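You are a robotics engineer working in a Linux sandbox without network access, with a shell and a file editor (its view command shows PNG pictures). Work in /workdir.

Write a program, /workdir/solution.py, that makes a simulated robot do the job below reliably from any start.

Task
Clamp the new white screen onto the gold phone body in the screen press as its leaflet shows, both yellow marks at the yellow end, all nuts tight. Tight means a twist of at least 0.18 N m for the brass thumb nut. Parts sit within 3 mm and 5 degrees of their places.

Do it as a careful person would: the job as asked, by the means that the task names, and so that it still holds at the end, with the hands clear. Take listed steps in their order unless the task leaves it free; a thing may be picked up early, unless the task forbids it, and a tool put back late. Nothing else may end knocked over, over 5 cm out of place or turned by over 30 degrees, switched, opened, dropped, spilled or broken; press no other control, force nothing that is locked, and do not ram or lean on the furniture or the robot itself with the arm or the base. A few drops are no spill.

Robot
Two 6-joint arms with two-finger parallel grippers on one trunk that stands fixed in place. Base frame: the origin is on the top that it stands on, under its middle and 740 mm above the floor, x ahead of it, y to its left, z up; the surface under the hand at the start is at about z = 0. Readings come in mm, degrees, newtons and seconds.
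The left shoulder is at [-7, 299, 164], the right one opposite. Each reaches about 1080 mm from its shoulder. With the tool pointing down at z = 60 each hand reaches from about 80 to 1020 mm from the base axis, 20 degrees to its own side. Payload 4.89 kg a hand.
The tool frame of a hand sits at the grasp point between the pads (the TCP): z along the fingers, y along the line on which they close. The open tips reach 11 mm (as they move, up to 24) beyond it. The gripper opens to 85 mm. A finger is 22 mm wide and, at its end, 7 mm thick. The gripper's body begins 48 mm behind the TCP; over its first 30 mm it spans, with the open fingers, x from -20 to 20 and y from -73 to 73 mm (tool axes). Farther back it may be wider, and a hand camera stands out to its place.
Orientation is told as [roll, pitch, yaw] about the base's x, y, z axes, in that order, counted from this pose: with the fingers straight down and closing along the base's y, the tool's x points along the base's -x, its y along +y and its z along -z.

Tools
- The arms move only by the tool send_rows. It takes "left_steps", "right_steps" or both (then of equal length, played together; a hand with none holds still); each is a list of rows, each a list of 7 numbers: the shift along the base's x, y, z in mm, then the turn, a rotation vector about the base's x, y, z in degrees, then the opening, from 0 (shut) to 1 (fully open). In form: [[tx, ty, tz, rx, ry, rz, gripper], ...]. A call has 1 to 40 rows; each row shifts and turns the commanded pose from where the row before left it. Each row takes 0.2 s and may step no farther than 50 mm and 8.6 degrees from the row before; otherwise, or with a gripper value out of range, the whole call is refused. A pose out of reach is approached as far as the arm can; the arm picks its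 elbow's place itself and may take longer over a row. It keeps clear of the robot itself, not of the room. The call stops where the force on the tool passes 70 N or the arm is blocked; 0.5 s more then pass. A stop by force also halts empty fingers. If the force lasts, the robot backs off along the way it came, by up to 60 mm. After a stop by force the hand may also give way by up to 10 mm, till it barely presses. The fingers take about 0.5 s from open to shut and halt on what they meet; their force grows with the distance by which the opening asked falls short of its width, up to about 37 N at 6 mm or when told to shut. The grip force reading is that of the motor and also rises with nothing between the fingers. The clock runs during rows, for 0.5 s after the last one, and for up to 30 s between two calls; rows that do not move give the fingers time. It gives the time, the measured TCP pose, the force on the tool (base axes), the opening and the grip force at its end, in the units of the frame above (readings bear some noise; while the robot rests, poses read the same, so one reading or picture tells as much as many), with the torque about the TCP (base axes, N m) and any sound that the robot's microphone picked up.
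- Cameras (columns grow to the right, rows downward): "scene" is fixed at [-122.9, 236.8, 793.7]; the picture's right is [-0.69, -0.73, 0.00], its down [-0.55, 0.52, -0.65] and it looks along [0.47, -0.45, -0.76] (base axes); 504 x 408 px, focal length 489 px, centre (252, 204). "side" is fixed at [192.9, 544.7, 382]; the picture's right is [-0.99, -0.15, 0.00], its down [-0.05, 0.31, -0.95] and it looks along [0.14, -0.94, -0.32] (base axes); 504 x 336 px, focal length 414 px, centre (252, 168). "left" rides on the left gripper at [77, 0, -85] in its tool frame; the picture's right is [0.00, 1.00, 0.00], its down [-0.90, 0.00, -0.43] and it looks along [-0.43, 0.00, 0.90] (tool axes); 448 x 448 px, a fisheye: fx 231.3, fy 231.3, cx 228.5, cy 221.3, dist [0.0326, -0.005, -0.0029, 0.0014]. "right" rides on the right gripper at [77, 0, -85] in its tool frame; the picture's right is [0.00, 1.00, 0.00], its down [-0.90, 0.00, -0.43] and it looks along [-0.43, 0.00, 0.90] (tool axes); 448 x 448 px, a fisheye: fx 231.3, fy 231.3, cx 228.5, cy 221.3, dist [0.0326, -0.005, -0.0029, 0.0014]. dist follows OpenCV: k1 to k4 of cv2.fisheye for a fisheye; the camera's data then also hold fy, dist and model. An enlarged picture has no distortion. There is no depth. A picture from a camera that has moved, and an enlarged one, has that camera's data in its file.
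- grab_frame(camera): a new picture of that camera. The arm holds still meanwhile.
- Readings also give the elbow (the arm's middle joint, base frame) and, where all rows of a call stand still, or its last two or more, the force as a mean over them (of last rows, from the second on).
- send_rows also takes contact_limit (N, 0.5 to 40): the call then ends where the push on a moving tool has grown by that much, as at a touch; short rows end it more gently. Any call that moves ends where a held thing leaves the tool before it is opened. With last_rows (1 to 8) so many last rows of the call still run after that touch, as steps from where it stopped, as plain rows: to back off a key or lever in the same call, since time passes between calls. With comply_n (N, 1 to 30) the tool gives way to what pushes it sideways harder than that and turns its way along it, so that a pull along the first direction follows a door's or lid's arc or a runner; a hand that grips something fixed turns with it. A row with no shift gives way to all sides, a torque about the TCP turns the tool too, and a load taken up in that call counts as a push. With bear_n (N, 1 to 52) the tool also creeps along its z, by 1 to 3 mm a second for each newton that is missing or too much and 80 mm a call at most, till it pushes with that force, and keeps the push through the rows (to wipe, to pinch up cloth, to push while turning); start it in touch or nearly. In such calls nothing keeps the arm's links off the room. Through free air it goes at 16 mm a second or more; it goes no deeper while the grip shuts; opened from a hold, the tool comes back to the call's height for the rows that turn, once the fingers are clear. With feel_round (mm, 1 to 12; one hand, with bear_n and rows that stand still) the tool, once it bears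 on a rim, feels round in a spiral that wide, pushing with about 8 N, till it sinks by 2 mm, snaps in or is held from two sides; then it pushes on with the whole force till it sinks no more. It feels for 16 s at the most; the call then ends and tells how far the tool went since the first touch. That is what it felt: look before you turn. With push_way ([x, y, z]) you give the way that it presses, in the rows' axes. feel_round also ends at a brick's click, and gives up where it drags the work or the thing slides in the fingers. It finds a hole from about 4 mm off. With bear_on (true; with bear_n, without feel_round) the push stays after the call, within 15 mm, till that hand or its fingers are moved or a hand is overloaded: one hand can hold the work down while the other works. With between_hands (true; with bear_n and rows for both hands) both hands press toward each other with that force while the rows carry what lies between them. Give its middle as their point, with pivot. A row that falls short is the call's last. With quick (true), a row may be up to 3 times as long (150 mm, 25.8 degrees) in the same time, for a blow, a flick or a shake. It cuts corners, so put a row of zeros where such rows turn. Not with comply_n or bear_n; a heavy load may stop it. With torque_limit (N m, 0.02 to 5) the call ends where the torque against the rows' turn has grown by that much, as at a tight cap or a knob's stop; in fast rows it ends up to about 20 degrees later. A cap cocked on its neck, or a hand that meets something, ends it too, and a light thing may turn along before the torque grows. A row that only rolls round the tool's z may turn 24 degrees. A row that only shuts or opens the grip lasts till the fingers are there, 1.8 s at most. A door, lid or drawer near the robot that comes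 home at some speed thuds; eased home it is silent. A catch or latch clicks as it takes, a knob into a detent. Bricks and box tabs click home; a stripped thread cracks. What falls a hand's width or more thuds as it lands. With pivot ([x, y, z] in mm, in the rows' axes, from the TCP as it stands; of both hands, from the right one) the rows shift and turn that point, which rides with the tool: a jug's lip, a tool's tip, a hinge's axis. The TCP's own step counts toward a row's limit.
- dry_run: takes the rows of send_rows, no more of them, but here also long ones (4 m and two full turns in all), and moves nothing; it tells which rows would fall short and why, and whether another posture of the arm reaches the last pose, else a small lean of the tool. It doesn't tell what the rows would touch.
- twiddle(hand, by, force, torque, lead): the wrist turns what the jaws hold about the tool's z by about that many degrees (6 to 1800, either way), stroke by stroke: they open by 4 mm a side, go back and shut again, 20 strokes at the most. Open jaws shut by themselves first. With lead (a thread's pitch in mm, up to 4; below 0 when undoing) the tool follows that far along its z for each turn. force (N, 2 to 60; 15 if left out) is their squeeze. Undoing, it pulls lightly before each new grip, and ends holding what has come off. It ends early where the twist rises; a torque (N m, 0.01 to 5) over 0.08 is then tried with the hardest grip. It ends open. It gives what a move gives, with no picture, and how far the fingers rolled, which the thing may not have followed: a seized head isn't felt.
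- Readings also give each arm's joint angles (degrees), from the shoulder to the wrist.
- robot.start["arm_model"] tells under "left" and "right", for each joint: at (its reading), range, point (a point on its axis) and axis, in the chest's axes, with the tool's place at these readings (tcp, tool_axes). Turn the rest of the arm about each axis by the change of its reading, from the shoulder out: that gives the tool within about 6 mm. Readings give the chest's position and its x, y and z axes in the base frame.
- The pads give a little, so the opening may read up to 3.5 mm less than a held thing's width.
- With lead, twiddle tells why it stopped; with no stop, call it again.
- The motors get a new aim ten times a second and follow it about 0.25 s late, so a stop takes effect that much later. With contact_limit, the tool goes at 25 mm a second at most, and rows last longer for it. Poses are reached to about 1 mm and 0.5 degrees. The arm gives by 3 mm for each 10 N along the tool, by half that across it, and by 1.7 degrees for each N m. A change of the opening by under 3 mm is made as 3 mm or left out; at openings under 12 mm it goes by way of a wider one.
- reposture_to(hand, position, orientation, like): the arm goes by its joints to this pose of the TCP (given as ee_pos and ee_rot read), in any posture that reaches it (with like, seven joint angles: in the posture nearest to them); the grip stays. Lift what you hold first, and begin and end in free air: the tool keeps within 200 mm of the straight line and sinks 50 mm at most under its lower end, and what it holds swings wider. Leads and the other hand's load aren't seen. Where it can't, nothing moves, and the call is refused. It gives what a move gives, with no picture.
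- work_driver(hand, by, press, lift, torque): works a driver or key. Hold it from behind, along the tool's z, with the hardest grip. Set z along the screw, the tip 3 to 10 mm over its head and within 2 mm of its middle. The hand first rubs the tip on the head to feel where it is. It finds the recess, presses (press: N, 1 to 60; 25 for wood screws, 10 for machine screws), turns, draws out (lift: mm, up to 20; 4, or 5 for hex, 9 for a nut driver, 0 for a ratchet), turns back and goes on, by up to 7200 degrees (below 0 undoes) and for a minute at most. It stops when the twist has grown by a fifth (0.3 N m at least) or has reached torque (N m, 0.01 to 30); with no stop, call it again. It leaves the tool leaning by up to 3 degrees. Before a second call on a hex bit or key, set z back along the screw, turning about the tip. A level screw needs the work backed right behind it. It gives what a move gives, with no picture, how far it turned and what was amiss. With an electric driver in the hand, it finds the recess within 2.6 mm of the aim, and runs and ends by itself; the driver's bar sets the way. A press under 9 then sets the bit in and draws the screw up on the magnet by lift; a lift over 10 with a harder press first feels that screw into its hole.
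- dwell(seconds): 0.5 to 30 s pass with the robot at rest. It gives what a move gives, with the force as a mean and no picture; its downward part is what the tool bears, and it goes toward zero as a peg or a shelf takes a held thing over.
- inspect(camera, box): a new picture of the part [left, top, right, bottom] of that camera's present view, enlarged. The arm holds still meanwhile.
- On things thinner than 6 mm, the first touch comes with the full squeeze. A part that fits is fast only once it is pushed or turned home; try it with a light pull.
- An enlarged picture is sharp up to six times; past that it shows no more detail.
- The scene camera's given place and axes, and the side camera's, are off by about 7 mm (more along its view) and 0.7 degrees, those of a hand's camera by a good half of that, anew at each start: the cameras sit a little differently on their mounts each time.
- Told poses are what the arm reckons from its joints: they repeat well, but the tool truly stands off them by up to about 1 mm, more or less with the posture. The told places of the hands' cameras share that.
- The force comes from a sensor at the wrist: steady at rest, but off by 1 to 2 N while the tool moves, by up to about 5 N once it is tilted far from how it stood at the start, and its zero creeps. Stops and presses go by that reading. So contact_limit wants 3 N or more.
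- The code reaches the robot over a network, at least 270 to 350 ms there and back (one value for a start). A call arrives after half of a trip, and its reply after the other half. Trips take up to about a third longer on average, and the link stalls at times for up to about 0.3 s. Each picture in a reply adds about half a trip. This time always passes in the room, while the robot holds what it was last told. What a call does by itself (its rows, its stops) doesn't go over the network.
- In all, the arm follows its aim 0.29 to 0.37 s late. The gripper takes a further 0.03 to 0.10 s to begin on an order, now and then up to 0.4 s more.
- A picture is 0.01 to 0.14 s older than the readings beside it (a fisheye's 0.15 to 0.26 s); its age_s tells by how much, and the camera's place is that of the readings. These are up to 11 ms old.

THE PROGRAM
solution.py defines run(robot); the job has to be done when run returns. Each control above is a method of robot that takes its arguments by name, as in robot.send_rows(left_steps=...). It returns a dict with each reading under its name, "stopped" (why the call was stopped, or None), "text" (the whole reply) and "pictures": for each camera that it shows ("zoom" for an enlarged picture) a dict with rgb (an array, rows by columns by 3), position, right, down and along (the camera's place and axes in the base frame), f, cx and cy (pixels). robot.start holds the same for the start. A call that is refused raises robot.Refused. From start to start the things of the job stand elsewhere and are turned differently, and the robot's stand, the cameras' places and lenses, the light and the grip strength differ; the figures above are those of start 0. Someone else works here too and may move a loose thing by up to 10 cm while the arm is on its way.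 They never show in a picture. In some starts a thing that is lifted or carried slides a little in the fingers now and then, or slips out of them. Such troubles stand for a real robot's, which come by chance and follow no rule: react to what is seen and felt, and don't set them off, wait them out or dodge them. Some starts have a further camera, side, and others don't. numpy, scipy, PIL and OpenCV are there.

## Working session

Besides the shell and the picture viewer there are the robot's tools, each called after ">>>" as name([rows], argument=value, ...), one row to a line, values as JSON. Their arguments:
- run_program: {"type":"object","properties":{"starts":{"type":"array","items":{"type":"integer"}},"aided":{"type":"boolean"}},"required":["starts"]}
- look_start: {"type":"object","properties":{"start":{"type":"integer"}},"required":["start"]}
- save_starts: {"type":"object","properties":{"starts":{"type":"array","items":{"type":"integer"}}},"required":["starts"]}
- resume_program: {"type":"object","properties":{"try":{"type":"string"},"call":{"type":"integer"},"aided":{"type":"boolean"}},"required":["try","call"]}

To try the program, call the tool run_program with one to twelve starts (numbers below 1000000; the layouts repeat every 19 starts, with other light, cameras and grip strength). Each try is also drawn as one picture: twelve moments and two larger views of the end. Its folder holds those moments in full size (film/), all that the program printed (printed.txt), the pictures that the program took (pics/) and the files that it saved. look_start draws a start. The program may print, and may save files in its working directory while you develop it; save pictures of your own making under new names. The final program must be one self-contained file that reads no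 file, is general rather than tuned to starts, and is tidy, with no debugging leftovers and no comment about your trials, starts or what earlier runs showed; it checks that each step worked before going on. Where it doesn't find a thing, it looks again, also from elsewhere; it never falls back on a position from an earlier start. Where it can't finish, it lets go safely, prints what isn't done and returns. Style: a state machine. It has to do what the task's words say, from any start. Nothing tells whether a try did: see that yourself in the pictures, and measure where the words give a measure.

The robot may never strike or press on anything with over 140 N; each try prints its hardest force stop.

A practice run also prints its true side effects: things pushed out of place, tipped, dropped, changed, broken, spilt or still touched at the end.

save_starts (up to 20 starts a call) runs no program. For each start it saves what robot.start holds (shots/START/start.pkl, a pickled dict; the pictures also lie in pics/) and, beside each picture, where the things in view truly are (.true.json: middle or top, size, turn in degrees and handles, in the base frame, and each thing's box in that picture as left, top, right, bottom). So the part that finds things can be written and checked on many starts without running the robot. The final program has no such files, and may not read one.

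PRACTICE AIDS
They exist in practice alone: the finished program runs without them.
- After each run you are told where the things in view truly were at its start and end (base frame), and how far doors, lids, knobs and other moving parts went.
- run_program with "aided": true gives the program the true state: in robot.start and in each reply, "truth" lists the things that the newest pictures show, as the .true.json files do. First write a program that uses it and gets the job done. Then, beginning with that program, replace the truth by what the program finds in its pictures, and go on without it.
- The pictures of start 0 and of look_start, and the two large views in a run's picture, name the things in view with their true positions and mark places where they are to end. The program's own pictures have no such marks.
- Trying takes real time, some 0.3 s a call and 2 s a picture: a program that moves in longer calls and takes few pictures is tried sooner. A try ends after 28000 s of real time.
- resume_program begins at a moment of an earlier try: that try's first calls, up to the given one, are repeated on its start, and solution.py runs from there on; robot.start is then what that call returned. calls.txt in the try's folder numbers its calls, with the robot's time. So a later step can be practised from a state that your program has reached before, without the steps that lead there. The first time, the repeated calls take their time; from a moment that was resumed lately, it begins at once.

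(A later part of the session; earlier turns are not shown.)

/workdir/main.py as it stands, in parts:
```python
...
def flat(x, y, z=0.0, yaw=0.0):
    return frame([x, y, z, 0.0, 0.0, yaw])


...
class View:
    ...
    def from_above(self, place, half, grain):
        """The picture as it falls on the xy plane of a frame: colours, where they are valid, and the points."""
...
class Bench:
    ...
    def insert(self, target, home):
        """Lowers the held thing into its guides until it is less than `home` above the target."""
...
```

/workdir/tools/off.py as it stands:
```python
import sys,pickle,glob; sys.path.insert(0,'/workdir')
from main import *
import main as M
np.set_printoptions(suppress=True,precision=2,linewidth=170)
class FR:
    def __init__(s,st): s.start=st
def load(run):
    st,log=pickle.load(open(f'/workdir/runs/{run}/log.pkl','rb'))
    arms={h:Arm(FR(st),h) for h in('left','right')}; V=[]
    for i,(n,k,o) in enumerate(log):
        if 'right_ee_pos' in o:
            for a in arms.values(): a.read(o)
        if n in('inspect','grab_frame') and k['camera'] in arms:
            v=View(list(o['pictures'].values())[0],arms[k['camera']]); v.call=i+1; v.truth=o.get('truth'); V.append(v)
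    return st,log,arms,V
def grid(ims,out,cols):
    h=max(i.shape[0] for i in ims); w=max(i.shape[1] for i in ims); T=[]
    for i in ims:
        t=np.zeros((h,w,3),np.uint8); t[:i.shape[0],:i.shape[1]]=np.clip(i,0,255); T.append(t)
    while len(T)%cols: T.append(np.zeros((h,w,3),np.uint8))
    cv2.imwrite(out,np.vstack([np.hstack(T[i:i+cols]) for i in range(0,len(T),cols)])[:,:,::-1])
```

```bash
cd /workdir && for d in runs/019*; do echo == $d; ls $d | head -20; done; cat runs/017_start1/notes.txt | cut -c1-200 | head -120
```

```text
== runs/019_start3
calls.txt
cp_116.pkl
cp_137.pkl
cp_159.pkl
cp_178.pkl
cp_197.pkl
cp_210.pkl
cp_227.pkl
cp_28.pkl
cp_55.pkl
film
film.png
log.pkl
notes.txt
pics
printed.txt
solution.py
== runs/019_start4
calls.txt
cp_128.pkl
cp_155.pkl
cp_195.pkl
cp_207.pkl
cp_230.pkl
cp_247.pkl
cp_270.pkl
cp_28.pkl
cp_287.pkl
cp_310.pkl
cp_345.pkl
cp_363.pkl
cp_386.pkl
cp_415.pkl
cp_438.pkl
cp_466.pkl
cp_495.pkl
cp_56.pkl
cp_97.pkl
== runs/019_start5
calls.txt
cp_28.pkl
cp_38.pkl
cp_57.pkl
cp_66.pkl
cp_75.pkl
cp_84.pkl
cp_93.pkl
film
film.png
log.pkl
notes.txt
pics
printed.txt
solution.py
== runs/019_start6
calls.txt
cp_106.pkl
cp_131.pkl
cp_165.pkl
cp_194.pkl
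cp_224.pkl
cp_247.pkl
cp_267.pkl
cp_28.pkl
cp_285.pkl
cp_310.pkl
cp_339.pkl
cp_357.pkl
cp_378.pkl
cp_389.pkl
cp_450.pkl
cp_469.pkl
cp_496.pkl
cp_502.pkl
cp_520.pkl
== runs/019_start7
calls.txt
cp_122.pkl
cp_132.pkl
cp_144.pkl
cp_156.pkl
cp_168.pkl
cp_28.pkl
cp_58.pkl
cp_86.pkl
film
film.png
log.pkl
notes.txt
pics
printed.txt
solution.py
== runs/019_start8
calls.txt
cp_28.pkl
cp_56.pkl
cp_60.pkl
cp_67.pkl
cp_74.pkl
cp_81.pkl
cp_88.pkl
cp_95.pkl
film
film.png
log.pkl
notes.txt
pics
printed.txt
solution.py
seen nut:0.92 plate:0.92 screen:0.92 nut:0.91 body:0.90 nut:0.90 buffer:0.89 buffer:0.89 press:0.88 nut:0.86 buffer:0.83 buffer:0.77 screen:0.73 nut:0.71 nut:0.71 nut:0.70 screen:0.69 nut:0.68 screen:
press 0.87 7 [356.32, -39.77, 0.0, 0.0, 0.0, 0.06] 0.78 [-0.04, -0.83, -0.87, -0.15, -0.05, -0.45]
find_press: the press is not to be seen
seen nut:0.95 body:0.92 screen:0.91 nut:0.91 nut:0.91 buffer:0.90 buffer:0.88 nut:0.87 plate:0.86 buffer:0.82 buffer:0.81 screen:0.72 nut:0.72 nut:0.72 nut:0.70 nut:0.69 screen:0.68 screen:0.66 body:0
press 0.89 7 [356.17, -39.77, 0.0, 0.0, 0.0, 0.3] 0.95 [-0.89, -0.21, -0.66, -0.01, 0.17, -0.65]
== lay_body call 62 t 141.5
examine gold phone body 0.92 [200.23, -83.82, -0.38, 0.38, -0.27, -19.15] 0.95 1.0
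  look gold phone body [-0.44, -0.69, 1.37, -0.36, 0.55, 0.01] 1.0
  take gold phone body [199.4, -84.3, 23.3, 0.1, 0.1, -19.3] [0.2, -0.05, 0.14, -0.1, -0.1, 0.17] w 58.0 15.8 [-0.5, -0.2, -0.4]
  look gold phone body [-0.3, -0.1, -0.29, 0.09, -0.05, -0.04] 1.0
  lowered [-0.4, 0.05, 0.59, 0.0, 0.33, -0.06] [-0.4, 0.7, 0.3]
  look gold phone body [-0.03, -0.14, 0.47, 0.47, 0.09, -0.1] 1.0
== lay_screen call 86 t 187.2
examine new white screen 0.91 [258.72, -292.06, 11.6, -0.32, -0.36, 1.44] 1.0 1.0
  look new white screen [0.32, 0.14, 0.75, 0.2, 0.18, 0.08] 1.0
  take new white screen [259.0, -291.9, 34.7, -0.2, 8.1, 1.6] [-0.37, -0.01, -0.26, 0.2, -0.1, -0.08] w 54.9 15.6 [-1.2, -0.4, -0.3]
  look new white screen [0.02, -0.11, 0.55, -0.06, 0.03, 0.01] 1.0
  screen at [0.35, -0.04, 2.4, -0.09, -0.15, 0.0] [-0.1, 0.1, -1.0]
  look new white screen [0.38, 0.04, -0.39, -0.19, -0.73, -0.02] 0.89
  look new white screen [0.08, -0.22, -0.26, -0.14, -0.66, -0.26] 0.9
== lay_plate call 118 t 248.2
examine red pressure plate 0.86 [436.83, -237.66, 0.18, 0.08, 0.2, 84.81] 0.93 0.97
  look red pressure plate [-0.27, 0.85, -0.2, -0.13, -0.24, -0.03] 1.0
  take red pressure plate [435.9, -237.7, 35.8, 0.2, 0.2, -4.9] [0.04, -0.16, -0.16, -0.2, -0.2, -0.33] w 28.0 16.0 [0.2, 0.1, -1.2]
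  look red pressure plate [0.02, 0.31, 0.11, -0.02, -0.22, -0.02] 0.88
  lowered [-0.37, -0.11, 0.19, 0.07, 0.03, 0.16] [0.0, -0.5, -4.3]
  look red pressure plate [-0.3, -0.05, -0.08, 0.05, -0.04, 0.15] 0.85
== put_buffer call 150 t 310.1
examine orange buffer 0.9 [324.2, -206.02, 2.26, 0.0, 0.0, 35.0] 0.88 1.0
  look orange buffer [-0.35, 0.37, -2.06, -0.08, 0.21, -0.0] 1.0
  take orange buffer [323.5, -205.9, 26.5, 0.1, 0.1, 19.9] [0.24, 0.03, 0.4, -0.1, -0.1, 0.1] w 16.0 16.9 [-0.5, -0.7, -1.4]
  look orange buffer [-0.14, 0.07, 0.22, 0.4, 0.12, -0.0] 0.97
  lowered [0.34, 0.08, 0.32, 0.13, -0.1, 0.1] [0.3, 0.8, 0.0]
  look orange buffer [0.48, 0.44, -0.07, -0.06, 0.06, -0.0] 0.88
== put_buffer call 179 t 361.4
examine orange buffer 0.88 [397.19, -343.03, 1.19, 0.0, 0.0, -5.0] 0.7 1.0
  look orange buffer [-0.52, -0.24, -1.09, -0.1, 0.02, 0.0] 1.0
  take orange buffer [396.6, -343.2, 26.8, -0.2, 0.0, -4.8] [0.06, -0.0, 0.0, 0.2, 0.0, -0.2] w 16.0 18.1 [0.2, -0.1, -0.6]
  look orange buffer [-0.09, -0.21, 0.43, -0.28, 0.16, 0.0] 0.74
  lowered [0.27, 0.41, 4.83, -0.27, -0.12, -0.1] [-0.5, -0.2, -0.8]
  felt [0.47, 0.41, -0.57, -0.27, -0.22, -0.1] [-1.1, -0.3, 0.3] stopped in row 2 (right hand): it sank and bears again, or is held from two sides; the commanded pose is now the measured one
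  look orange buffer [0.55, 0.09, 0.47, -0.49, 0.03, -0.0] 0.9
== put_buffer call 209 t 416.7
examine orange buffer 0.82 [155.58, -311.19, 0.3, 0.0, 0.0, 35.0] 0.65 1.0
  look orange buffer [-0.71, 0.24, -0.47, -0.02, 0.24, -0.0] 1.0
  take orange buffer [158.2, -308.8, 29.1, 0.0, 30.3, 35.3] [0.24, -0.09, -0.31, 0.0, -0.3, -0.3] w 15.7 17.6 [-0.1, -0.1, -1.1]
  look orange buffer [-0.93, 0.1, 0.94, -0.17, 2.65, -0.0] 0.93
  lowered [-0.0, -0.08, 0.76, -0.0, -0.01, 0.01] [-0.6, -1.2, -1.5]
  look orange buffer [0.2, -0.38, 0.01, -0.63, 0.01, 0.0] 0.88
== put_buffer call 245 t 478.0
examine orange buffer 0.81 [425.88, -128.38, 0.53, 0.0, 0.0, 35.0] 0.7 1.0
  look orange buffer [-0.51, -0.06, -0.47, -0.29, 0.11, 0.0] 1.0
  take orange buffer [425.2, -128.5, 26.6, 0.2, 0.1, 80.4] [0.28, -0.14, 0.16, -0.2, -0.1, -0.4] w 15.7 15.9 [-0.3, -0.3, -1.2]
  look orange buffer [-0.18, 0.3, 0.11, 0.05, 0.42, 0.0] 0.92
  lowered [0.35, 0.59, 0.37, 0.01, -0.06, 0.2] [-0.7, 0.1, -0.4]
  look orange buffer [0.41, 0.64, 0.25, -0.11, 0.08, -0.0] 0.9
== start_nut call 275 t 531.5
examine brass thumb nut 0.95 [379.7, -452.33, -0.78, 0.0, 0.0, -5.0] 0.87 0.88
  look brass thumb nut [-0.67, 0.2, 0.85, -0.12, 0.07, -0.0] 0.95
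  take brass thumb nut [379.1, -452.0, 26.8, -0.1, 0.1, -35.0] [-0.02, -0.04, -0.33, 0.1, -0.1, -0.0] w 23.5 16.3 [-1.4, -0.9, -1.5]
  look brass thumb nut [-0.17, -0.06, 0.41, -0.28, 0.5, 0.0] 1.0
  lowered [0.05, -0.21, 6.38, -0.14, -0.1, 0.1] [0.0, -3.3, -2.3]
  twiddle [405.9, 5.9, 80.2, 0.8, -0.3, 30.2] 360.0 [-0.4, -0.9, -1.8] None
== run_nut_down call 306 t 613.4
  twiddle [405.6, 5.7, 77.1, 0.1, 0.8, -109.6] 1040.0 [-0.6, -0.6, -2.1] None
  look brass thumb nut [-0.27, -0.27, -0.04, 0.32, -0.13, 0.0] 0.99
  twiddle [406.0, 6.2, 74.2, 0.7, -0.7, 35.8] 739.0 [-0.7, -1.8, -2.1] the twist at the wrist rose to the torque asked for
  look brass thumb nut [0.24, -0.04, 0.73, -0.13, 0.01, -0.0] 0.98
== start_nut call 312 t 749.4
examine brass thumb nut 0.91 [318.6, -371.1, 2.03, 0.0, 0.0, -5.0] 0.94 1.0
  look brass thumb nut [0.24, -0.28, -1.56, -0.07, 0.0, -0.0] 0.96
  take brass thumb nut [318.8, -371.2, 26.5, 0.0, -0.1, -19.8] [0.02, -0.18, 0.36, 0.0, 0.1, -0.2] w 25.2 16.0 [-0.8, -1.2, -2.0]
  look brass thumb nut [-0.68, 0.19, 0.1, -0.45, 0.38, -0.0] 1.0
  lowered [-0.2, 0.06, 6.66, -0.0, 0.24, 0.01] [-0.9, -0.9, -1.2]
  twiddle [306.1, -86.3, 79.5, 0.6, -0.5, 30.9] 360.0 [0.2, -1.1, -1.8] None
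== run_nut_down call 341 t 827.3
  twiddle [305.9, -86.3, 75.9, -0.3, 0.5, -118.9] 1050.0 [-0.9, -0.4, -1.4] None
  look brass thumb nut [0.35, 1.48, 2.97, 1.31, -1.26, -0.0] 0.87
  twiddle [305.8, -86.6, 73.4, 1.2, -0.7, 48.5] 721.0 [-0.5, -0.9, -2.5] the twist at the wrist rose to the torque asked for
  look brass thumb nut [-0.21, 0.28, 1.81, -0.09, -0.05, -0.0] 0.98
== start_nut call 347 t 965.4
examine brass thumb nut 0.91 [247.76, -448.61, 0.98, 0.0, 0.0, -45.0] 0.66 1.0
  look brass thumb nut [-0.78, -0.06, -0.98, -0.08, 0.1, -0.0] 0.95
  take brass thumb nut [247.8, -448.3, 28.6, 0.2, 15.2, -14.9] [-0.23, 0.1, -0.17, -0.2, -0.2, -0.1] w 23.5 17.7 [-0.9, -0.5, -2.9]
  look brass thumb nut [0.17, -0.04, 0.02, -0.07, -0.54, -0.0] 0.97
  staged [-0.21, 0.13, 0.13, 0.24, 0.1, 0.0]
  look brass thumb nut [-0.41, 0.16, 0.02, 0.09, -0.09, -0.0] 0.98
  take brass thumb nut [217.0, -123.9, 26.6, -0.1, -0.1, 32.1] [-0.16, -0.19, -0.18, 0.1, 0.1, -0.1] w 23.5 16.1 [-0.4, -0.7, -1.1]
  look brass thumb nut [-0.08, -0.17, 0.37, -0.62, -0.29, 0.0] 1.0
  lowered [-0.31, 0.02, 6.38, -0.45, 0.03, -0.1] [-2.0, -2.9, -2.4]
  twiddle [406.0, -85.9, 79.6, 0.7, -0.1, 30.6] 360.0 [-1.3, -1.5, -1.6] None
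== run_nut_down call 385 t 1062.8
  twiddle [405.9, -86.3, 76.5, -0.4, 0.6, -118.6] 1050.0 [-1.5, -1.7, -2.0] None
  look brass thumb nut [-0.18, 0.52, 1.7, 1.06, -0.66, 0.0] 0.94
  twiddle [405.7, -86.4, 74.9, 0.9, 0.1, 27.1] 739.0 [-1.4, -1.7, -2.0] the twist at the wrist rose to the torque asked for
  look brass thumb nut [-0.1, -0.41, -0.22, -0.11, -0.06, 0.0] 0.98
== start_nut call 391 t 1199.7
examine brass thumb nut 0.87 [460.99, -389.72, 2.43, 0.0, 0.0, -5.0] 0.77 0.99
  look brass thumb nut [0.03, -0.04, -2.19, -0.0, 0.13, 0.0] 0.95
  take brass thumb nut [460.6, -389.9, 26.3, 0.2, -0.4, -20.1] [0.45, 0.14, 0.34, -0.2, 0.4, 0.1] w 24.9 16.2 [-0.7, -1.3, -1.7]
  look brass thumb nut [-0.01, -0.33, 0.23, 0.06, -0.14, -0.0] 1.0
  lowered [0.02, 0.28, 6.47, -0.14, 0.01, 0.0] [-0.7, -0.9, -3.6]
  twiddle [305.5, 5.8, 79.4, 0.1, -0.6, 45.4] 360.0 [-1.3, -1.0, -1.5] None
== run_nut_down call 416 t 1272.2
  twiddle [305.7, 6.6, 77.4, 0.7, 0.6, -104.5] 1050.0 [-1.5, -0.7, -1.8] None
  look brass thumb nut [-0.25, 0.07, -0.34, 0.23, -0.07, -0.0] 0.99
  twiddle [305.6, 6.1, 75.0, -0.3, -1.4, 57.4] 721.0 [-1.1, -1.1, -2.0] the twist at the wrist rose to the torque asked for
  look brass thumb nut [0.02, 0.28, -0.02, -0.16, -0.08, -0.0] 0.99
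== tighten call 422 t 1406.7
  twiddle [406.0, 6.2, 74.9, 0.0, -0.3, 6.3] 17.0 [-0.7, -1.3, -1.8] the twist at the wrist rose to the torque asked for
  twiddle [305.3, -86.2, 74.8, -0.1, 0.0, 20.8] 52.0 [-1.2, -1.2, -1.1] the twist at the wrist rose to the torque asked for
  twiddle [406.2, -85.6, 75.2, 0.0, -0.2, -0.3] 17.0 [-0.8, -1.3, -0.7] the twist at the wrist rose to the torque asked for
  twiddle [306.0, 6.0, 75.4, 0.0, 0.0, 28.8] 52.0 [-1.3, -0.8, -1.4] the twist at the wrist rose to the torque asked for
  twiddle [406.0, 6.6, 74.7, 0.0, 0.1, 43.7] 40.0 [-1.2, -1.5, -1.3] the twist at the wrist rose to the torque asked for
  twiddle [306.2, -85.7, 75.2, -0.1, 0.0, 14.3] 17.0 [-1.0, -1.7, -1.0] the twist at the wrist rose to the torque asked for
  twiddle [406.4, -85.3, 74.6, 0.0, -0.2, 40.6] 40.0 [-1.6, -0.9, -1.4] the twist at the wrist rose to the torque asked for
  twiddle [306.0, 6.1, 75.1, 0.1, -0.2, 22.0] 17.0 [-1.5, -1.3, -1.2] the twist at the wrist rose to the torque asked for
  twiddle [405.6, 6.1, 74.9, 0.0, -0.1, 43.5] 43.0 [-0.6, -1.2, -1.3] the twist at the wrist rose to the torque asked for
  twiddle [305.8, -85.7, 74.4, -0.1, 0.0, 12.8] 17.0 [-1.2, -1.1, -1.2] the twist at the wrist rose to the torque asked for
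  twiddle [406.3, -85.4, 74.8, 0.0, -0.1, 40.5] 40.0 [-0.6, -0.9, -1.4] the twist at the wrist rose to the torque asked for
```

View /workdir/runs/019_start7/film.png

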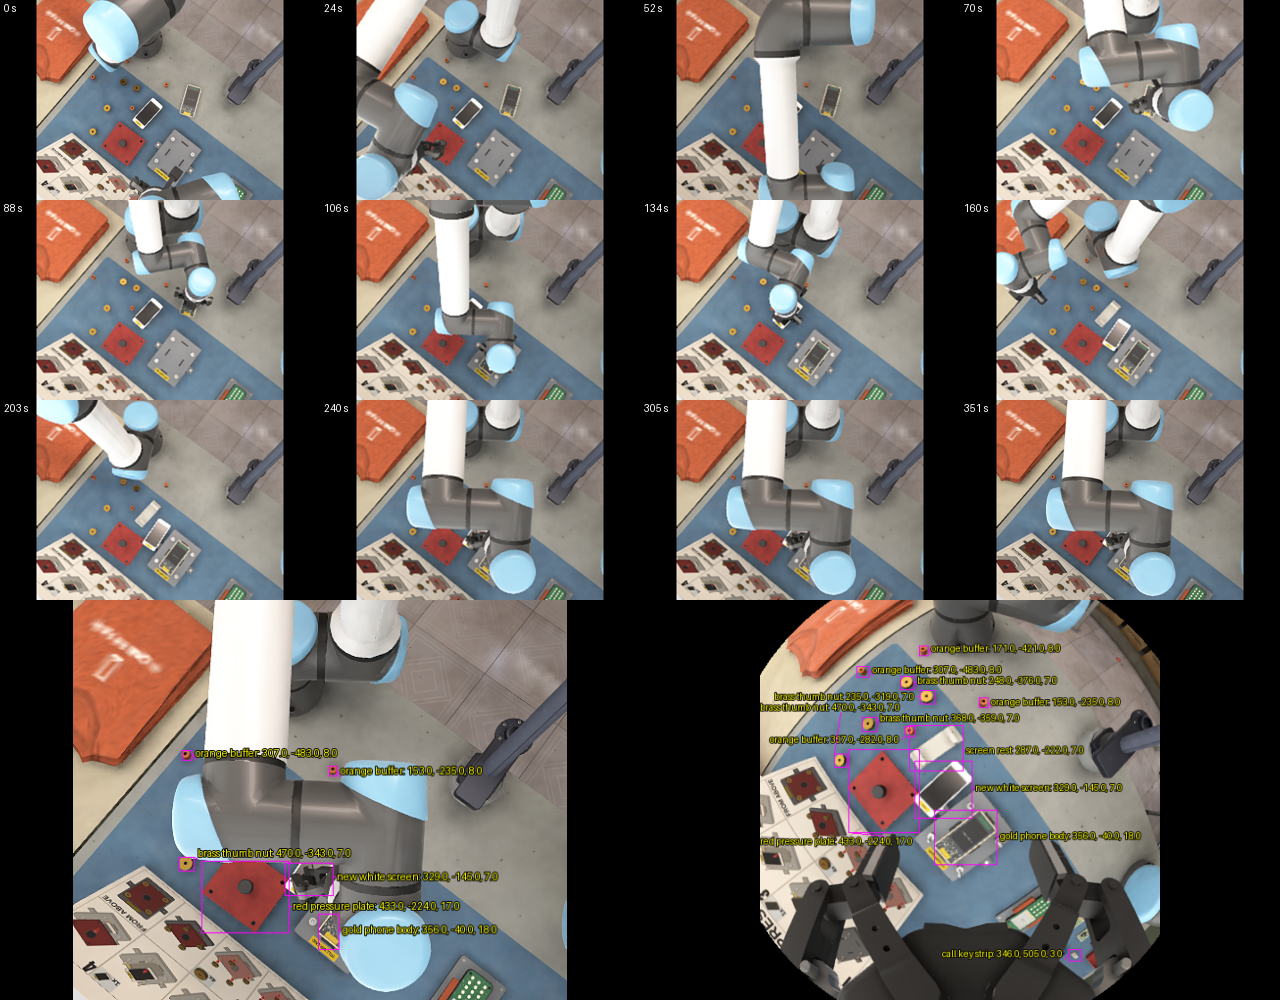

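```bash
cd /workdir && for s in 3 7; do echo "== $s"; cut -c1-190 runs/019_start$s/notes.txt | head -50; done; ls runs/020_start3 runs/024_start3 runs/025_start3; cat runs/025_start3/printed.txt | cut -c1-200 | head -40
```

```text
== 3
seen screen:0.93 body:0.91 buffer:0.90 buffer:0.90 nut:0.89 nut:0.89 plate:0.89 press:0.89 nut:0.88 nut:0.86 buffer:0.85 buffer:0.76 screen:0.74 nut:0.71 nut:0.70 screen:0.68 nut:0.67 screen
press 0.87 7 [355.62, -39.96, 0.0, 0.0, 0.0, 0.13] 1.0 [3.71, -0.58, -1.48, -0.3, 0.23, -0.07]
== lay_body call 28 t 66.2
examine gold phone body 0.91 [150.91, -71.06, -0.31, -1.23, -0.2, 164.28] 1.0 1.0
  look gold phone body [0.22, 0.14, 1.32, 1.17, 0.31, -0.05] 1.0
  take gold phone body [150.3, -69.8, 26.0, -0.3, -0.1, 164.3] [0.35, -1.36, -2.53, 0.3, 0.1, -0.08] w 58.0 1.1 [-0.1, 0.5, 5.0]
  look gold phone body [3.86, -0.87, 6.35, -1.65, -6.48, -1.63] 0.1
lay_body: the gold phone body is not in the hand as it should be
== lay_body call 55 t 113.2
  look gold phone body [1.33, 1.91, 1.41, 0.08, -0.4, -0.43] 0.08
  look gold phone body [0.92, -2.52, 1.29, 0.42, -0.12, 0.35] 0.08
  look gold phone body [-1.3, 1.74, 1.3, 0.49, 0.78, -0.18] 0.08
examine: nothing gold phone body 0.61 [549.71, -754.13, 0.0, 0.0, 0.0, 165.0]
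examine gold phone body 0.61 [295.07, -268.07, 11.87, 1.03, -1.58, 0.11] 0.41 0.42
examine: nothing gold phone body 0.6 [117.13, -1014.56, 0.0, 0.0, 0.0, 115.0]
examine: nothing gold phone body 0.54 [109.25, -377.73, 0.0, 0.0, 0.0, 37.0]
examine: nothing gold phone body 0.54 [449.77, -874.9, 0.0, 0.0, 0.0, 139.0]
examine: nothing gold phone body 0.54 [13.32, 33.67, 0.0, 0.0, 0.0, -2.0]
examine: nothing gold phone body 0.53 [-5.6, -16.41, 0.0, 0.0, 0.0, -122.0]
examine: nothing gold phone body 0.53 [20.33, -569.45, 0.0, 0.0, 0.0, -35.0]
examine gold phone body 0.92 [149.43, -74.98, 0.92, -1.08, 0.12, 164.93] 1.0 1.0
  look gold phone body [-0.22, 0.43, 0.14, 1.06, 0.06, -0.05] 1.0
  take gold phone body [149.5, -75.8, 23.5, 0.1, -0.2, 165.1] [0.01, 0.35, 0.01, -0.1, 0.2, -0.23] w 58.0 30.6 [0.1, 0.7, 0.9]
  look gold phone body [0.27, 0.6, -0.07, -0.04, -0.08, 0.08] 1.0
  lowered [0.34, -0.17, 0.79, -0.06, 0.09, -0.38] [0.7, 0.8, 0.4]
  look gold phone body [0.64, -0.58, 0.7, 0.53, 0.06, -0.31] 1.0
== lay_screen call 116 t 255.6
examine new white screen 0.93 [296.12, -269.64, 12.1, -0.68, -0.39, 0.1] 1.0 1.0
  look new white screen [-0.18, -0.04, 0.87, 0.53, 0.28, -0.01] 1.0
  take new white screen [296.6, -270.2, 37.0, 0.2, 0.0, -0.0] [-0.68, 0.53, -3.28, -0.2, 0.0, 0.09] w 43.6 0.4 [0.3, 0.0, 1.8]
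lay_screen: the fingers missed the new white screen
== lay_screen call 137 t 289.0
  look new white screen [-3.84, -2.08, 6.33, 3.82, -0.13, -0.42] 0.57
  look new white screen [-0.12, 0.86, 7.51, -5.18, 1.32, -0.37] 0.63
examine new white screen 0.71 [296.65, -264.34, 13.52, -1.35, 0.5, 0.29] 1.0 1.0
  look new white screen [-0.19, -0.15, -0.59, 1.17, -0.62, -0.08] 1.0
  take new white screen [297.1, -264.4, 37.1, 0.2, -0.2, 0.3] [-0.65, -0.1, -3.41, -0.2, 0.2, -0.07] w 42.8 3.7 [0.1, -0.6, 8.4]
lay_screen: the fingers missed the new white screen
== lay_screen call 159 t 327.6
  look new white screen [-3.9, -2.06, 6.1, 3.85, -0.15, -0.37] 0.57
  look new white screen [-0.11, 0.86, 8.07, -5.28, 1.69, -0.53] 0.63
examine new white screen 0.71 [296.93, -258.39, 13.38, -1.38, 0.64, 0.75] 1.0 1.0
  look new white screen [-0.02, -0.08, -0.52, 1.2, -0.76, -0.1] 1.0
  take new white screen [296.6, -258.3, 33.8, -0.1, 0.1, 0.8] [0.3, -0.18, -0.19, 0.1, -0.1, -0.13] w 46.4 0.1 [0.6, 0.7, 0.4]
lay_screen: the fingers missed the new white screen
== lay_screen call 178 t 361.5
  look new white screen [-3.88, -2.13, 6.23, 3.88, -0.04, -0.36] 0.57
  look new white screen [-0.13, 0.78, 7.76, -6.64, 1.34, -0.4] 0.62
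examine new white screen 0.71 [297.32, -253.38, 13.03, -1.0, 0.56, 0.98] 1.0 1.0
  look new white screen [-0.05, 0.23, -0.07, 0.75, -0.67, -0.05] 1.0
== 7
seen plate:0.94 screen:0.92 body:0.91 nut:0.90 buffer:0.89 nut:0.89 buffer:0.88 nut:0.88 nut:0.88 press:0.86 buffer:0.81 buffer:0.75 screen:0.75 nut:0.73 screen:0.70 nut:0.70 nut:0.69 nut:0.
press 0.87 7 [355.71, -40.04, 0.0, 0.0, 0.0, 0.15] 1.0 [0.72, -2.91, -5.41, -0.16, 0.19, 0.08]
== lay_body call 28 t 64.5
examine gold phone body 0.91 [144.5, -122.19, 0.94, 0.42, 0.04, 21.67] 1.0 1.0
  look gold phone body [-0.83, 0.61, -0.1, -0.69, 0.23, -0.12] 1.0
  take gold phone body [143.5, -121.7, 23.8, -0.1, 0.0, 21.8] [0.02, -0.19, -0.5, 0.1, 0.0, -0.25] w 58.1 22.0 [0.1, -0.3, 0.8]
  look gold phone body [0.2, 0.41, 0.02, 0.13, -0.1, 0.15] 1.0
  lowered [-0.33, 0.39, 0.76, -0.24, -0.03, -0.15] [0.3, -0.1, 0.8]
  look gold phone body [-0.02, 0.15, 0.46, 0.39, -0.11, -0.09] 1.0
== lay_screen call 58 t 115.1
examine new white screen 0.92 [286.45, -221.99, 12.11, -0.86, -0.41, -3.96] 0.96 1.0
  look new white screen [0.47, 0.28, 0.68, 0.61, 0.29, -0.05] 1.0
  take new white screen [286.8, -221.0, 33.8, 0.2, 0.0, -4.4] [0.13, -0.73, -0.26, -0.2, 0.0, 0.38] w 54.7 26.4 [-0.1, 0.1, 0.4]
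lay_screen: the right arm did not arrive (stopped in row 6 (right hand): the held thing left the tool; the commanded pose is now the measured one)
  look new white screen [-0.0, 0.0, 0.0, 0.0, 0.0, 0.0] 0.0
recover: the new white screen is not in the hand as it should be
== lay_screen call 86 t 160.5
  look new white screen [-0.8, -1.81, 4.91, 7.08, -0.19, -0.15] 0.55
  look new white screen [-1.1, 0.82, 8.29, -8.07, 2.22, -0.07] 0.6
examine: nothing new white screen 0.7 [0.33, 12.9, 13.0, 0.0, 0.0, 94.0]
examine: nothing new white screen 0.65 [593.66, -765.91, 13.0, 0.0, 0.0, 39.0]
examine: nothing new white screen 0.65 [136.35, -1055.8, 13.0, 0.0, 0.0, -11.0]
examine: nothing new white screen 0.61 [684.81, -344.91, 13.0, 0.0, 0.0, -89.0]
examine: nothing new white screen 0.61 [722.4, -380.08, 13.0, 0.0, 0.0, 111.0]
examine: nothing new white screen 0.58 [488.67, -883.79, 13.0, 0.0, 0.0, -125.0]
examine: nothing new white screen 0.56 [681.11, -412.5, 13.0, 0.0, 0.0, 159.0]
examine: nothing new white screen 0.54 [151.59, -1013.94, 13.0, 0.0, 0.0, 139.0]
examine new white screen 0.9 [328.81, -145.91, 4.53, -1.39, -5.45, 4.26] 1.0 1.0
lay_screen: a new white screen is out of reach
== lay_screen call 122 t 243.6
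  look new white screen [-0.8, -1.71, 4.79, 7.17, -0.25, -0.06] 0.55
  look new white screen [-1.0, 1.19, 8.37, -8.79, 1.95, -0.16] 0.61
examine new white screen 0.71 [328.9, -145.9, 4.23, -1.01, -5.22, 4.26] 1.0 1.0
lay_screen: a new white screen is out of reach
== lay_screen call 132 t 260.5
  look new white screen [-0.88, -1.77, 4.88, 6.95, -0.25, -0.16] 0.55
  look new white screen [-1.05, 1.27, 8.55, -8.67, 1.99, -0.17] 0.6
  look new white screen [-1.3, -1.51, 2.93, 10.29, -0.13, -0.14] 0.56
examine new white screen 0.71 [329.18, -145.51, 2.89, 0.24, -5.44, 4.23] 0.93 1.0
lay_screen: a new white screen is out of reach
== lay_screen call 144 t 283.0
  look new white screen [-0.79, -1.91, 4.47, 8.69, -0.14, -0.12] 0.56
  look new white screen [-0.96, 1.1, 8.31, -7.52, 2.36, -0.1] 0.58
  look new white screen [-0.99, -1.81, 2.84, 10.18, -0.15, -0.12] 0.56
examine new white screen 0.71 [328.77, -145.88, 5.56, -2.21, -5.77, 4.16] 1.0 1.0
lay_screen: a new white screen is out of reach
== lay_screen call 156 t 305.4
  look new white screen [-0.77, -1.76, 4.72, 7.28, -0.27, -0.08] 0.55
  look new white screen [-0.88, 1.1, 8.44, -8.27, 2.22, -0.11] 0.59
  look new white screen [-1.08, -1.61, 2.77, 10.16, -0.16, -0.08] 0.56
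runs/020_start3:
calls.txt
film
film.png
log.pkl
pics
printed.txt
solution.py

runs/024_start3:
calls.txt
film
film.png
log.pkl
printed.txt
solution.py

runs/025_start3:
calls.txt
film
film.png
log.pkl
pics
printed.txt
solution.py
        [200.0, -100.0, 2.0] -90.0 0 [0.0, 3.0]
plain -0.0 floor -0.07
  closed t 356.4 [200.1, -99.8, 20.1, 0.0, 0.0, 0.3] F [0.4, 1.0, 0.0] T [-0.12, 0.08, -0.02] w 55.2 36.4 
        [200.0, -100.0, 2.0] -90.0 0 [0.0, 3.0]
  lifted t 358.2 [199.8, -100.0, 34.6, 0.0, 0.0, 0.3] F [1.2, 0.2, -1.0] T [-0.01, 0.17, -0.01] w 55.2 36.4 
        [199.0, -100.0, 16.0] -90.0 0 [14.0, 18.0]
        [199.0, -100.0, 16.0] -90.0 0 [14.0, 18.0]
        [199.0, -100.0, 2.0] -90.0 0 [0.0, 3.0]
bear 4 floor -0.17
  closed t 374.8 [199.0, -99.9, 19.7, 0.0, 0.1, -0.2] F [0.0, 0.6, 4.4] T [-0.12, 0.11, -0.02] w 55.2 34.9 
        [199.0, -100.0, 2.0] -90.0 0 [0.0, 3.0]
  lifted t 376.5 [198.9, -100.1, 33.9, 0.0, 0.1, -0.2] F [0.7, 0.3, -0.9] T [-0.06, 0.11, -0.02] w 55.2 34.3 
        [199.0, -100.0, 16.0] -90.0 0 [14.0, 17.0]
        [199.0, -100.0, 16.0] -90.0 0 [14.0, 17.0]
        [199.0, -100.0, 2.0] -90.0 0 [0.0, 3.0]
bear 10 floor -0.27
  closed t 392.6 [199.2, -99.0, 19.6, 0.0, 0.1, -0.1] F [-0.6, -0.4, 9.9] T [-0.12, 0.21, 0.02] w 55.2 35.1 
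        [199.0, -99.0, 2.0] -90.0 0 [0.0, 3.0]
  lifted t 394.3 [198.7, -99.7, 31.3, 0.0, 0.1, -0.1] F [1.0, 0.1, -0.9] T [-0.02, 0.15, 0.01] w 55.2 34.8 
        [199.0, -100.0, 13.0] -90.0 0 [12.0, 15.0]
        [198.0, -99.0, 13.0] -90.0 0 [11.0, 15.0]
        [198.0, -99.0, 2.0] -90.0 0 [0.0, 3.0]
plain 1.0 floor -0.07
  closed t 410.2 [198.5, -99.2, 24.5, 0.0, -0.3, -0.1] F [-1.1, -1.3, 11.6] T [-0.03, 0.16, 0.0] w 42.4 2.2 
        [198.0, -96.0, 2.0] -90.0 0 [0.0, 3.0]
  lifted t 411.6 [198.5, -99.3, 35.5, -0.1, -0.3, -0.2] F [0.2, 0.9, -0.4] T [-0.13, 0.03, -0.03] w 45.6 0.1 stopped in row 4 (right hand): the held thing left the tool; the commanded pose is now the 
        [198.0, -95.0, 2.0] -90.0 0 [0.0, 3.0]
        [198.0, -95.0, 2.0] -90.0 0 [0.0, 3.0]
        [198.0, -95.0, 2.0] -90.0 0 [0.0, 3.0]
plain -1.0 floor -0.07
  closed t 432.1 [198.0, -94.8, 19.8, -0.1, -0.2, 0.4] F [0.1, -0.3, 3.5] T [-0.07, 0.1, -0.02] w 55.2 31.0 
        [198.0, -95.0, 2.0] -90.0 0 [0.0, 3.0]
  lifted t 433.8 [197.7, -94.9, 33.9, -0.1, -0.2, 0.4] F [-0.1, 0.7, -0.9] T [-0.11, -0.01, -0.01] w 55.2 31.8 
        [198.0, -95.0, 16.0] -90.0 0 [14.0, 17.0]
        [199.0, -95.0, 15.0] -90.0 0 [13.0, 17.0]
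        [198.0, -95.0, 2.0] -90.0 0 [0.0, 3.0]
```

```bash
cd /workdir && nproc && cat > /tmp/a.py <<'E'
import sys; sys.path.insert(0,'/workdir/tools')
from off import *
st,log,arms,V=load('019_start7')
arms['right'].mount_error=np.array([0.72,-2.91,-5.41,-0.16,0.19,0.08])
P=flat(355.71,-40.04,0,0.15)
ims=[]
v=[v for v in V if v.call<=28][-7]
rgb,ok,pts=v.from_above(P@flat(0,0,3),(125,110),0.5); ims.append(rgb[::-1])
v=[v for v in V if 100<v.call<=122][-1]
rgb,ok,pts=v.from_above(P@flat(0,-40,3),(125,110),0.5); ims.append(rgb[::-1])
v=[v for v in V if v.call<=28][-4]; ims.append(v.rgb)
grid(ims,'/tmp/a.png',3)
st,log,arms,V=load('019_start8')
print([(v.call,v.lens.get('model')) for v in V])
print([ (t['name'],t.get('middle'),t.get('turn')) for t in st['truth']][:20] if isinstance(st['truth'],list) else st['truth'])
E
python3 /tmp/a.py | cut -c1-1500; cut -c1-250 runs/019_start8/notes.txt | head -24
```

```text
2
[(3, 'fisheye'), (5, 'fisheye'), (7, 'fisheye'), (9, 'fisheye'), (11, None), (14, None), (17, None), (20, None), (23, None), (26, None), (29, None), (31, None), (33, None), (37, None), (48, None), (57, None), (62, None), (64, None), (69, None), (71, None), (76, None), (78, None), (83, None), (85, None), (90, None), (92, None), (97, None), (99, None)]
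[('gold phone body', None, None), ('new white screen', None, None), ('red pressure plate', None, None), ('orange buffer', None, None), ('orange buffer', None, None), ('orange buffer', None, None), ('orange buffer', None, None), ('brass thumb nut', None, None), ('brass thumb nut', None, None), ('brass thumb nut', None, None), ('brass thumb nut', None, None), ('folded orange t-shirt', None, None), ('folded orange t-shirt', None, None), ('bar phone leaflet', None, None), ('screen press leaflet', None, None), ('rear housing', None, None)]
seen body:0.92 nut:0.91 nut:0.90 plate:0.90 press:0.89 buffer:0.88 buffer:0.88 buffer:0.87 nut:0.87 buffer:0.85 nut:0.84 screen:0.77 screen:0.76 screen:0.75 nut:0.73 nut:0.72 nut:0.72 nut:0.72 nut:0.69 body:0.67 screen:0.67 screen:0.66 nut:0.66 buffe
press 0.9 7 [306.12, -139.09, 0.0, 0.0, 0.0, 0.3] 1.0 [3.86, 4.15, 5.58, 0.08, -0.16, -0.28]
== lay_body call 28 t 63.4
examine gold phone body 0.92 [203.23, -274.99, 0.42, 0.71, -0.05, 169.4] 1.0 1.0
  look gold phone body [0.39, -0.75, -0.24, -0.64, -0.18, -0.03] 1.0
  take gold phone body [205.2, -274.8, 25.6, 0.0, 30.1, -10.8] [-0.44, 0.28, -0.03, 0.0, -0.1, 0.17] w 58.0 18.0 [-0.8, 0.2, 2.3]
  look gold phone body [-0.65, -0.28, -0.16, 0.03, 0.04, 0.02] 0.95
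  lowered [-0.06, -0.31, 0.8, -0.21, 0.18, -0.16] [0.9, 0.4, -0.8]
  look gold phone body [0.61, 0.57, 0.67, 0.39, -0.11, -0.1] 1.0
== lay_screen call 56 t 117.0
lay_screen: the right arm did not arrive (stopped in row 18 (right hand): the arm was blocked (hand on something outside); the commanded pose is now the measured one)
== lay_screen call 60 t 124.8
  look new white screen [0.26, -0.72, 6.13, 5.69, -0.15, -0.16] 0.54
  look new white screen [0.03, 1.76, 7.54, -7.92, 0.18, -0.17] 0.66
lay_screen: the right arm did not arrive (stopped in row 17 (right hand): the arm was blocked (hand on something outside); the commanded pose is now the measured one)
== lay_screen call 67 t 141.8
  look new white screen [-0.05, -0.81, 6.36, 5.34, -0.09, -0.09] 0.54
  look new white screen [-0.04, 2.0, 7.21, -7.69, 0.08, -0.18] 0.66
lay_screen: the right arm did not arrive (stopped in row 17 (right hand): the arm was blocked (hand on something outside); the commanded pose is now the measured one)
== lay_screen call 74 t 157.8
  look new white screen [0.16, -0.73, 6.32, 4.91, -0.17, -0.12] 0.54
  look new white screen [-0.09, 1.85, 7.18, -8.06, 0.15, -0.13] 0.67
lay_screen: the right arm did not arrive (stopped in row 17 (right hand): the arm was blocked (hand on something outside); the commanded pose is now the measured one)
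== lay_screen call 81 t 174.8
```

View /tmp/a.png

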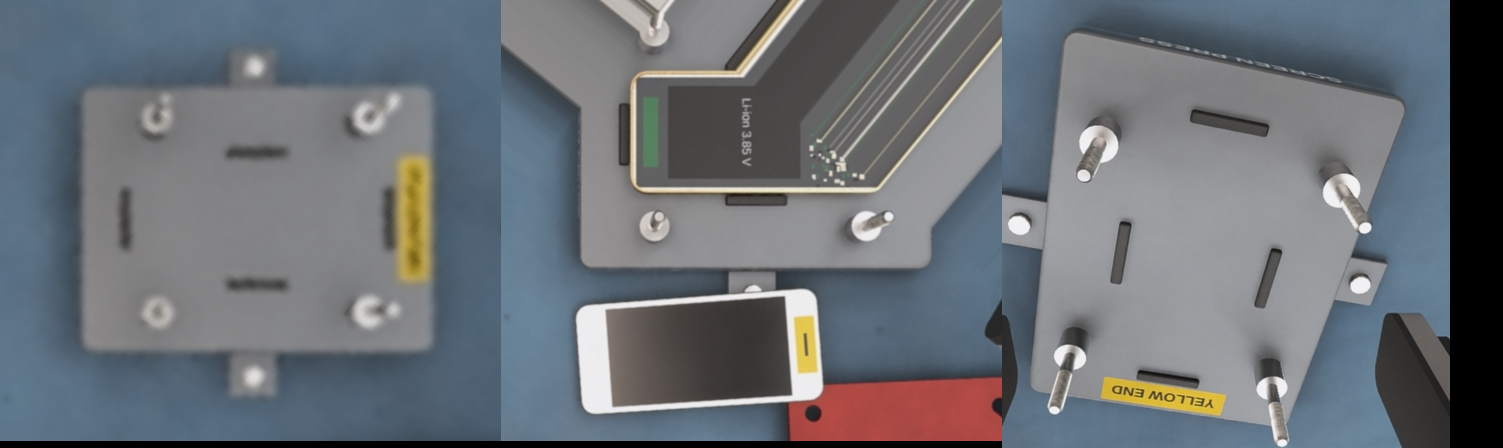

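```bash
cd /workdir && cat > /tmp/a.py <<'E'
import sys; sys.path.insert(0,'/workdir/tools')
from off import *
import json
st,log,arms,V=load('019_start8')
print(st['truth'][1])
ims=[]
for run in ['019_start8','019_start5','019_start3','019_start6']:
    st,log,arms,V=load(run)
    t=[t for t in st['truth'] if t['name']=='new white screen'][0]
    p=t.get('middle') or t.get('position') or t.get('center') or [v for k,v in t.items() if isinstance(v,list) and len(v)==3][0]
    for v in V[:4]:
        rgb,ok,pts=v.from_above(flat(p[0],p[1],16),(85,60),0.7); ims.append(rgb[::-1]*ok[::-1,:,None])
grid(ims,'/tmp/a.png',4)
E
python3 /tmp/a.py | cut -c1-600
```

```text
{'name': 'new white screen', 'centre': [229.0, -363.0, 15.0], 'size': [55.0, 119.0, 3.0], 'yaw': -92.0, 'tilt': 0, 'foot_top_z': [13.0, 16.0]}
```

View /tmp/a.png

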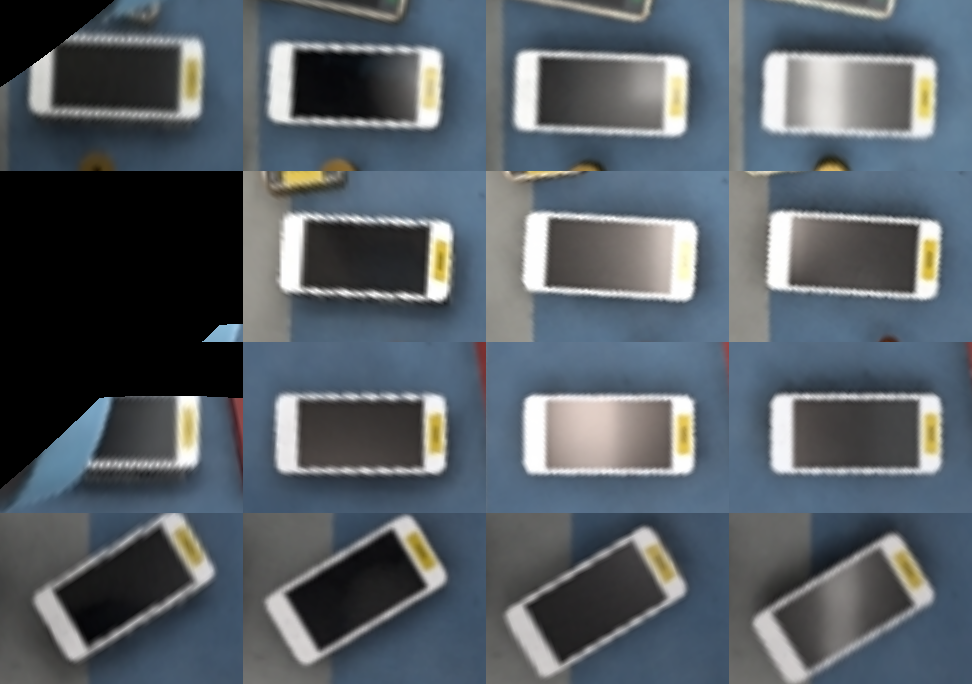

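```bash
cd /workdir && tail -5 runs/019_start7/printed.txt | cut -c1-400; tail -3 runs/019_start7/calls.txt; cat > /tmp/a.py <<'E'
import json,glob,numpy as np
for s in range(19):
    T={}
    for f in glob.glob(f'/workdir/shots/{s}/pics/*.true.json'):
        d=json.load(open(f)); d=d if isinstance(d,list) else d.get('things',d)
        for t in d:
            c=t.get('centre') or t.get('middle')
            if c: T[(t['name'],round(c[0]),round(c[1]))]=t
    parts=[(k,t) for k,t in T.items() if k[0] in('gold phone body','new white screen','red pressure plate','orange buffer','brass thumb nut')]
    r=[np.hypot(k[1]-60,k[2]+420) for k,t in parts]; h=[np.degrees(np.arctan2(k[2]+420,k[1]-60)) for k,t in parts]
    print(s,len(parts),'xmax',max(k[1] for k,t in parts),'r',round(min(r)),round(max(r)),'head',round(min(h)),round(max(h)),[k[1:] for k in T if k[0]=='screen press'],[k[1:] for k in T if k[0]=='screen press leaflet'])
print(set(k[0] for k in T))
E
python3 /tmp/a.py; ls runs/023_start1/pics | head -40; sed -n '/^def exp/,$p' runs/023_start1/solution.py
```

```text
lay_screen: a new white screen is out of reach
lay_screen: a new white screen is out of reach
lay_screen: a new white screen is out of reach
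lay_screen: a new white screen is out of reach
Not done: lay screen and the steps after it.
179 349.1 s send_rows
180 350.2 s send_rows
181 351.3 s send_rows
0 11 xmax 499 r 169 440 head -5 73 [] [(619, -195)]
1 11 xmax 461 r 144 467 head -9 67 [] [(619, -195)]
2 11 xmax 467 r 160 455 head -9 72 [] [(619, -195)]
3 11 xmax 469 r 191 425 head -13 82 [] [(619, -195)]
4 11 xmax 562 r 107 503 head -8 50 [] [(619, -195)]
5 11 xmax 444 r 189 420 head 0 74 [] [(569, -145)]
6 11 xmax 445 r 166 454 head -85 61 [] []
7 11 xmax 470 r 111 421 head -14 74 [] [(619, -195)]
8 11 xmax 394 r 156 352 head -28 64 [] [(569, -295)]
9 11 xmax 437 r 116 415 head -2 90 [] [(569, -145)]
10 11 xmax 486 r 244 502 head -2 74 [] [(619, -195)]
11 11 xmax 451 r 172 439 head -13 67 [] [(619, -195)]
12 11 xmax 476 r 147 416 head -9 67 [] [(610, -186)]
13 11 xmax 441 r 159 455 head -6 70 [] [(619, -195)]
14 11 xmax 561 r 212 503 head 5 79 [] [(569, -69)]
15 11 xmax 488 r 130 454 head -10 63 [] [(619, -195)]
16 11 xmax 454 r 126 432 head -3 79 [] [(619, -195)]
17 11 xmax 456 r 129 439 head -9 80 [] [(619, -195)]
18 11 xmax 498 r 110 445 head -10 58 [] [(619, -195)]
{'rear housing', 'folded orange t-shirt', 'screen rest', 'screen press leaflet', 'gold phone body', 'new white screen', 'red pressure plate', 'orange buffer', 'brass thumb nut'}
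198_zoom.json
198_zoom.png
200_zoom.json
200_zoom.png
212_zoom.json
212_zoom.png
214_zoom.json
214_zoom.png
217_right.json
217_right.png
219_right.json
219_right.png
221_right.json
221_right.png
223_right.json
223_right.png
225_right.json
225_right.png
def exp(robot):
    j=restore(robot,'017_start1/cp_150.pkl'); a=j.arm; b=j.bench
    def tr(p): print('    ',[(t['centre'],t['yaw'],t['tilt']) for t in robot.truth if np.hypot(*(np.array(t['centre'][:2])-p[:2,3]))<40])
    def tumble(kind,place,yaw,cz,cz2):
        g=pose_of(flat(*place[:3,3],yaw)@grip_on(kind,0,55))
        a.opening=span(kind); a.travel(g+35*UP); print('low',a.lower(35,7,4)); a.set_opening(max(kind.width-9,12.5),3); show(a,'grip')
        a.go([a.aim+25*UP],12)
        c=flat(*place[:2,3],cz+25,yaw); rel=inverse(c)@frame(a.aim)
        pts=[pose_of(flat(*place[:2,3],cz2+15,yaw)@frame([0,0,0,0,-k,0])@rel) for k in (15,30,45,60,75,90)]
        print('dry',a.can_follow(pts)); a.go(pts); a.lower(20,4,1); show(a,'down'); print(a.pose-pts[-1]+15*UP); tr(place)
        a.set_opening(a.width+10,3); tr(place); a.go([a.aim+45*UP],12); tr(place)
    def pics(kind,place):
        for aside in (-45,45): b.sight(kind,place,aside)
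        tr(place)
    pb=flat(324,-206); tumble(BUFFER,pb,39-90,8,8); pics(BUFFER,pb)
    pn=flat(379,-452); tumble(NUT,pn,-6+90,7,12.5); pics(NUT,pn)
    b.survey([NUT])
```

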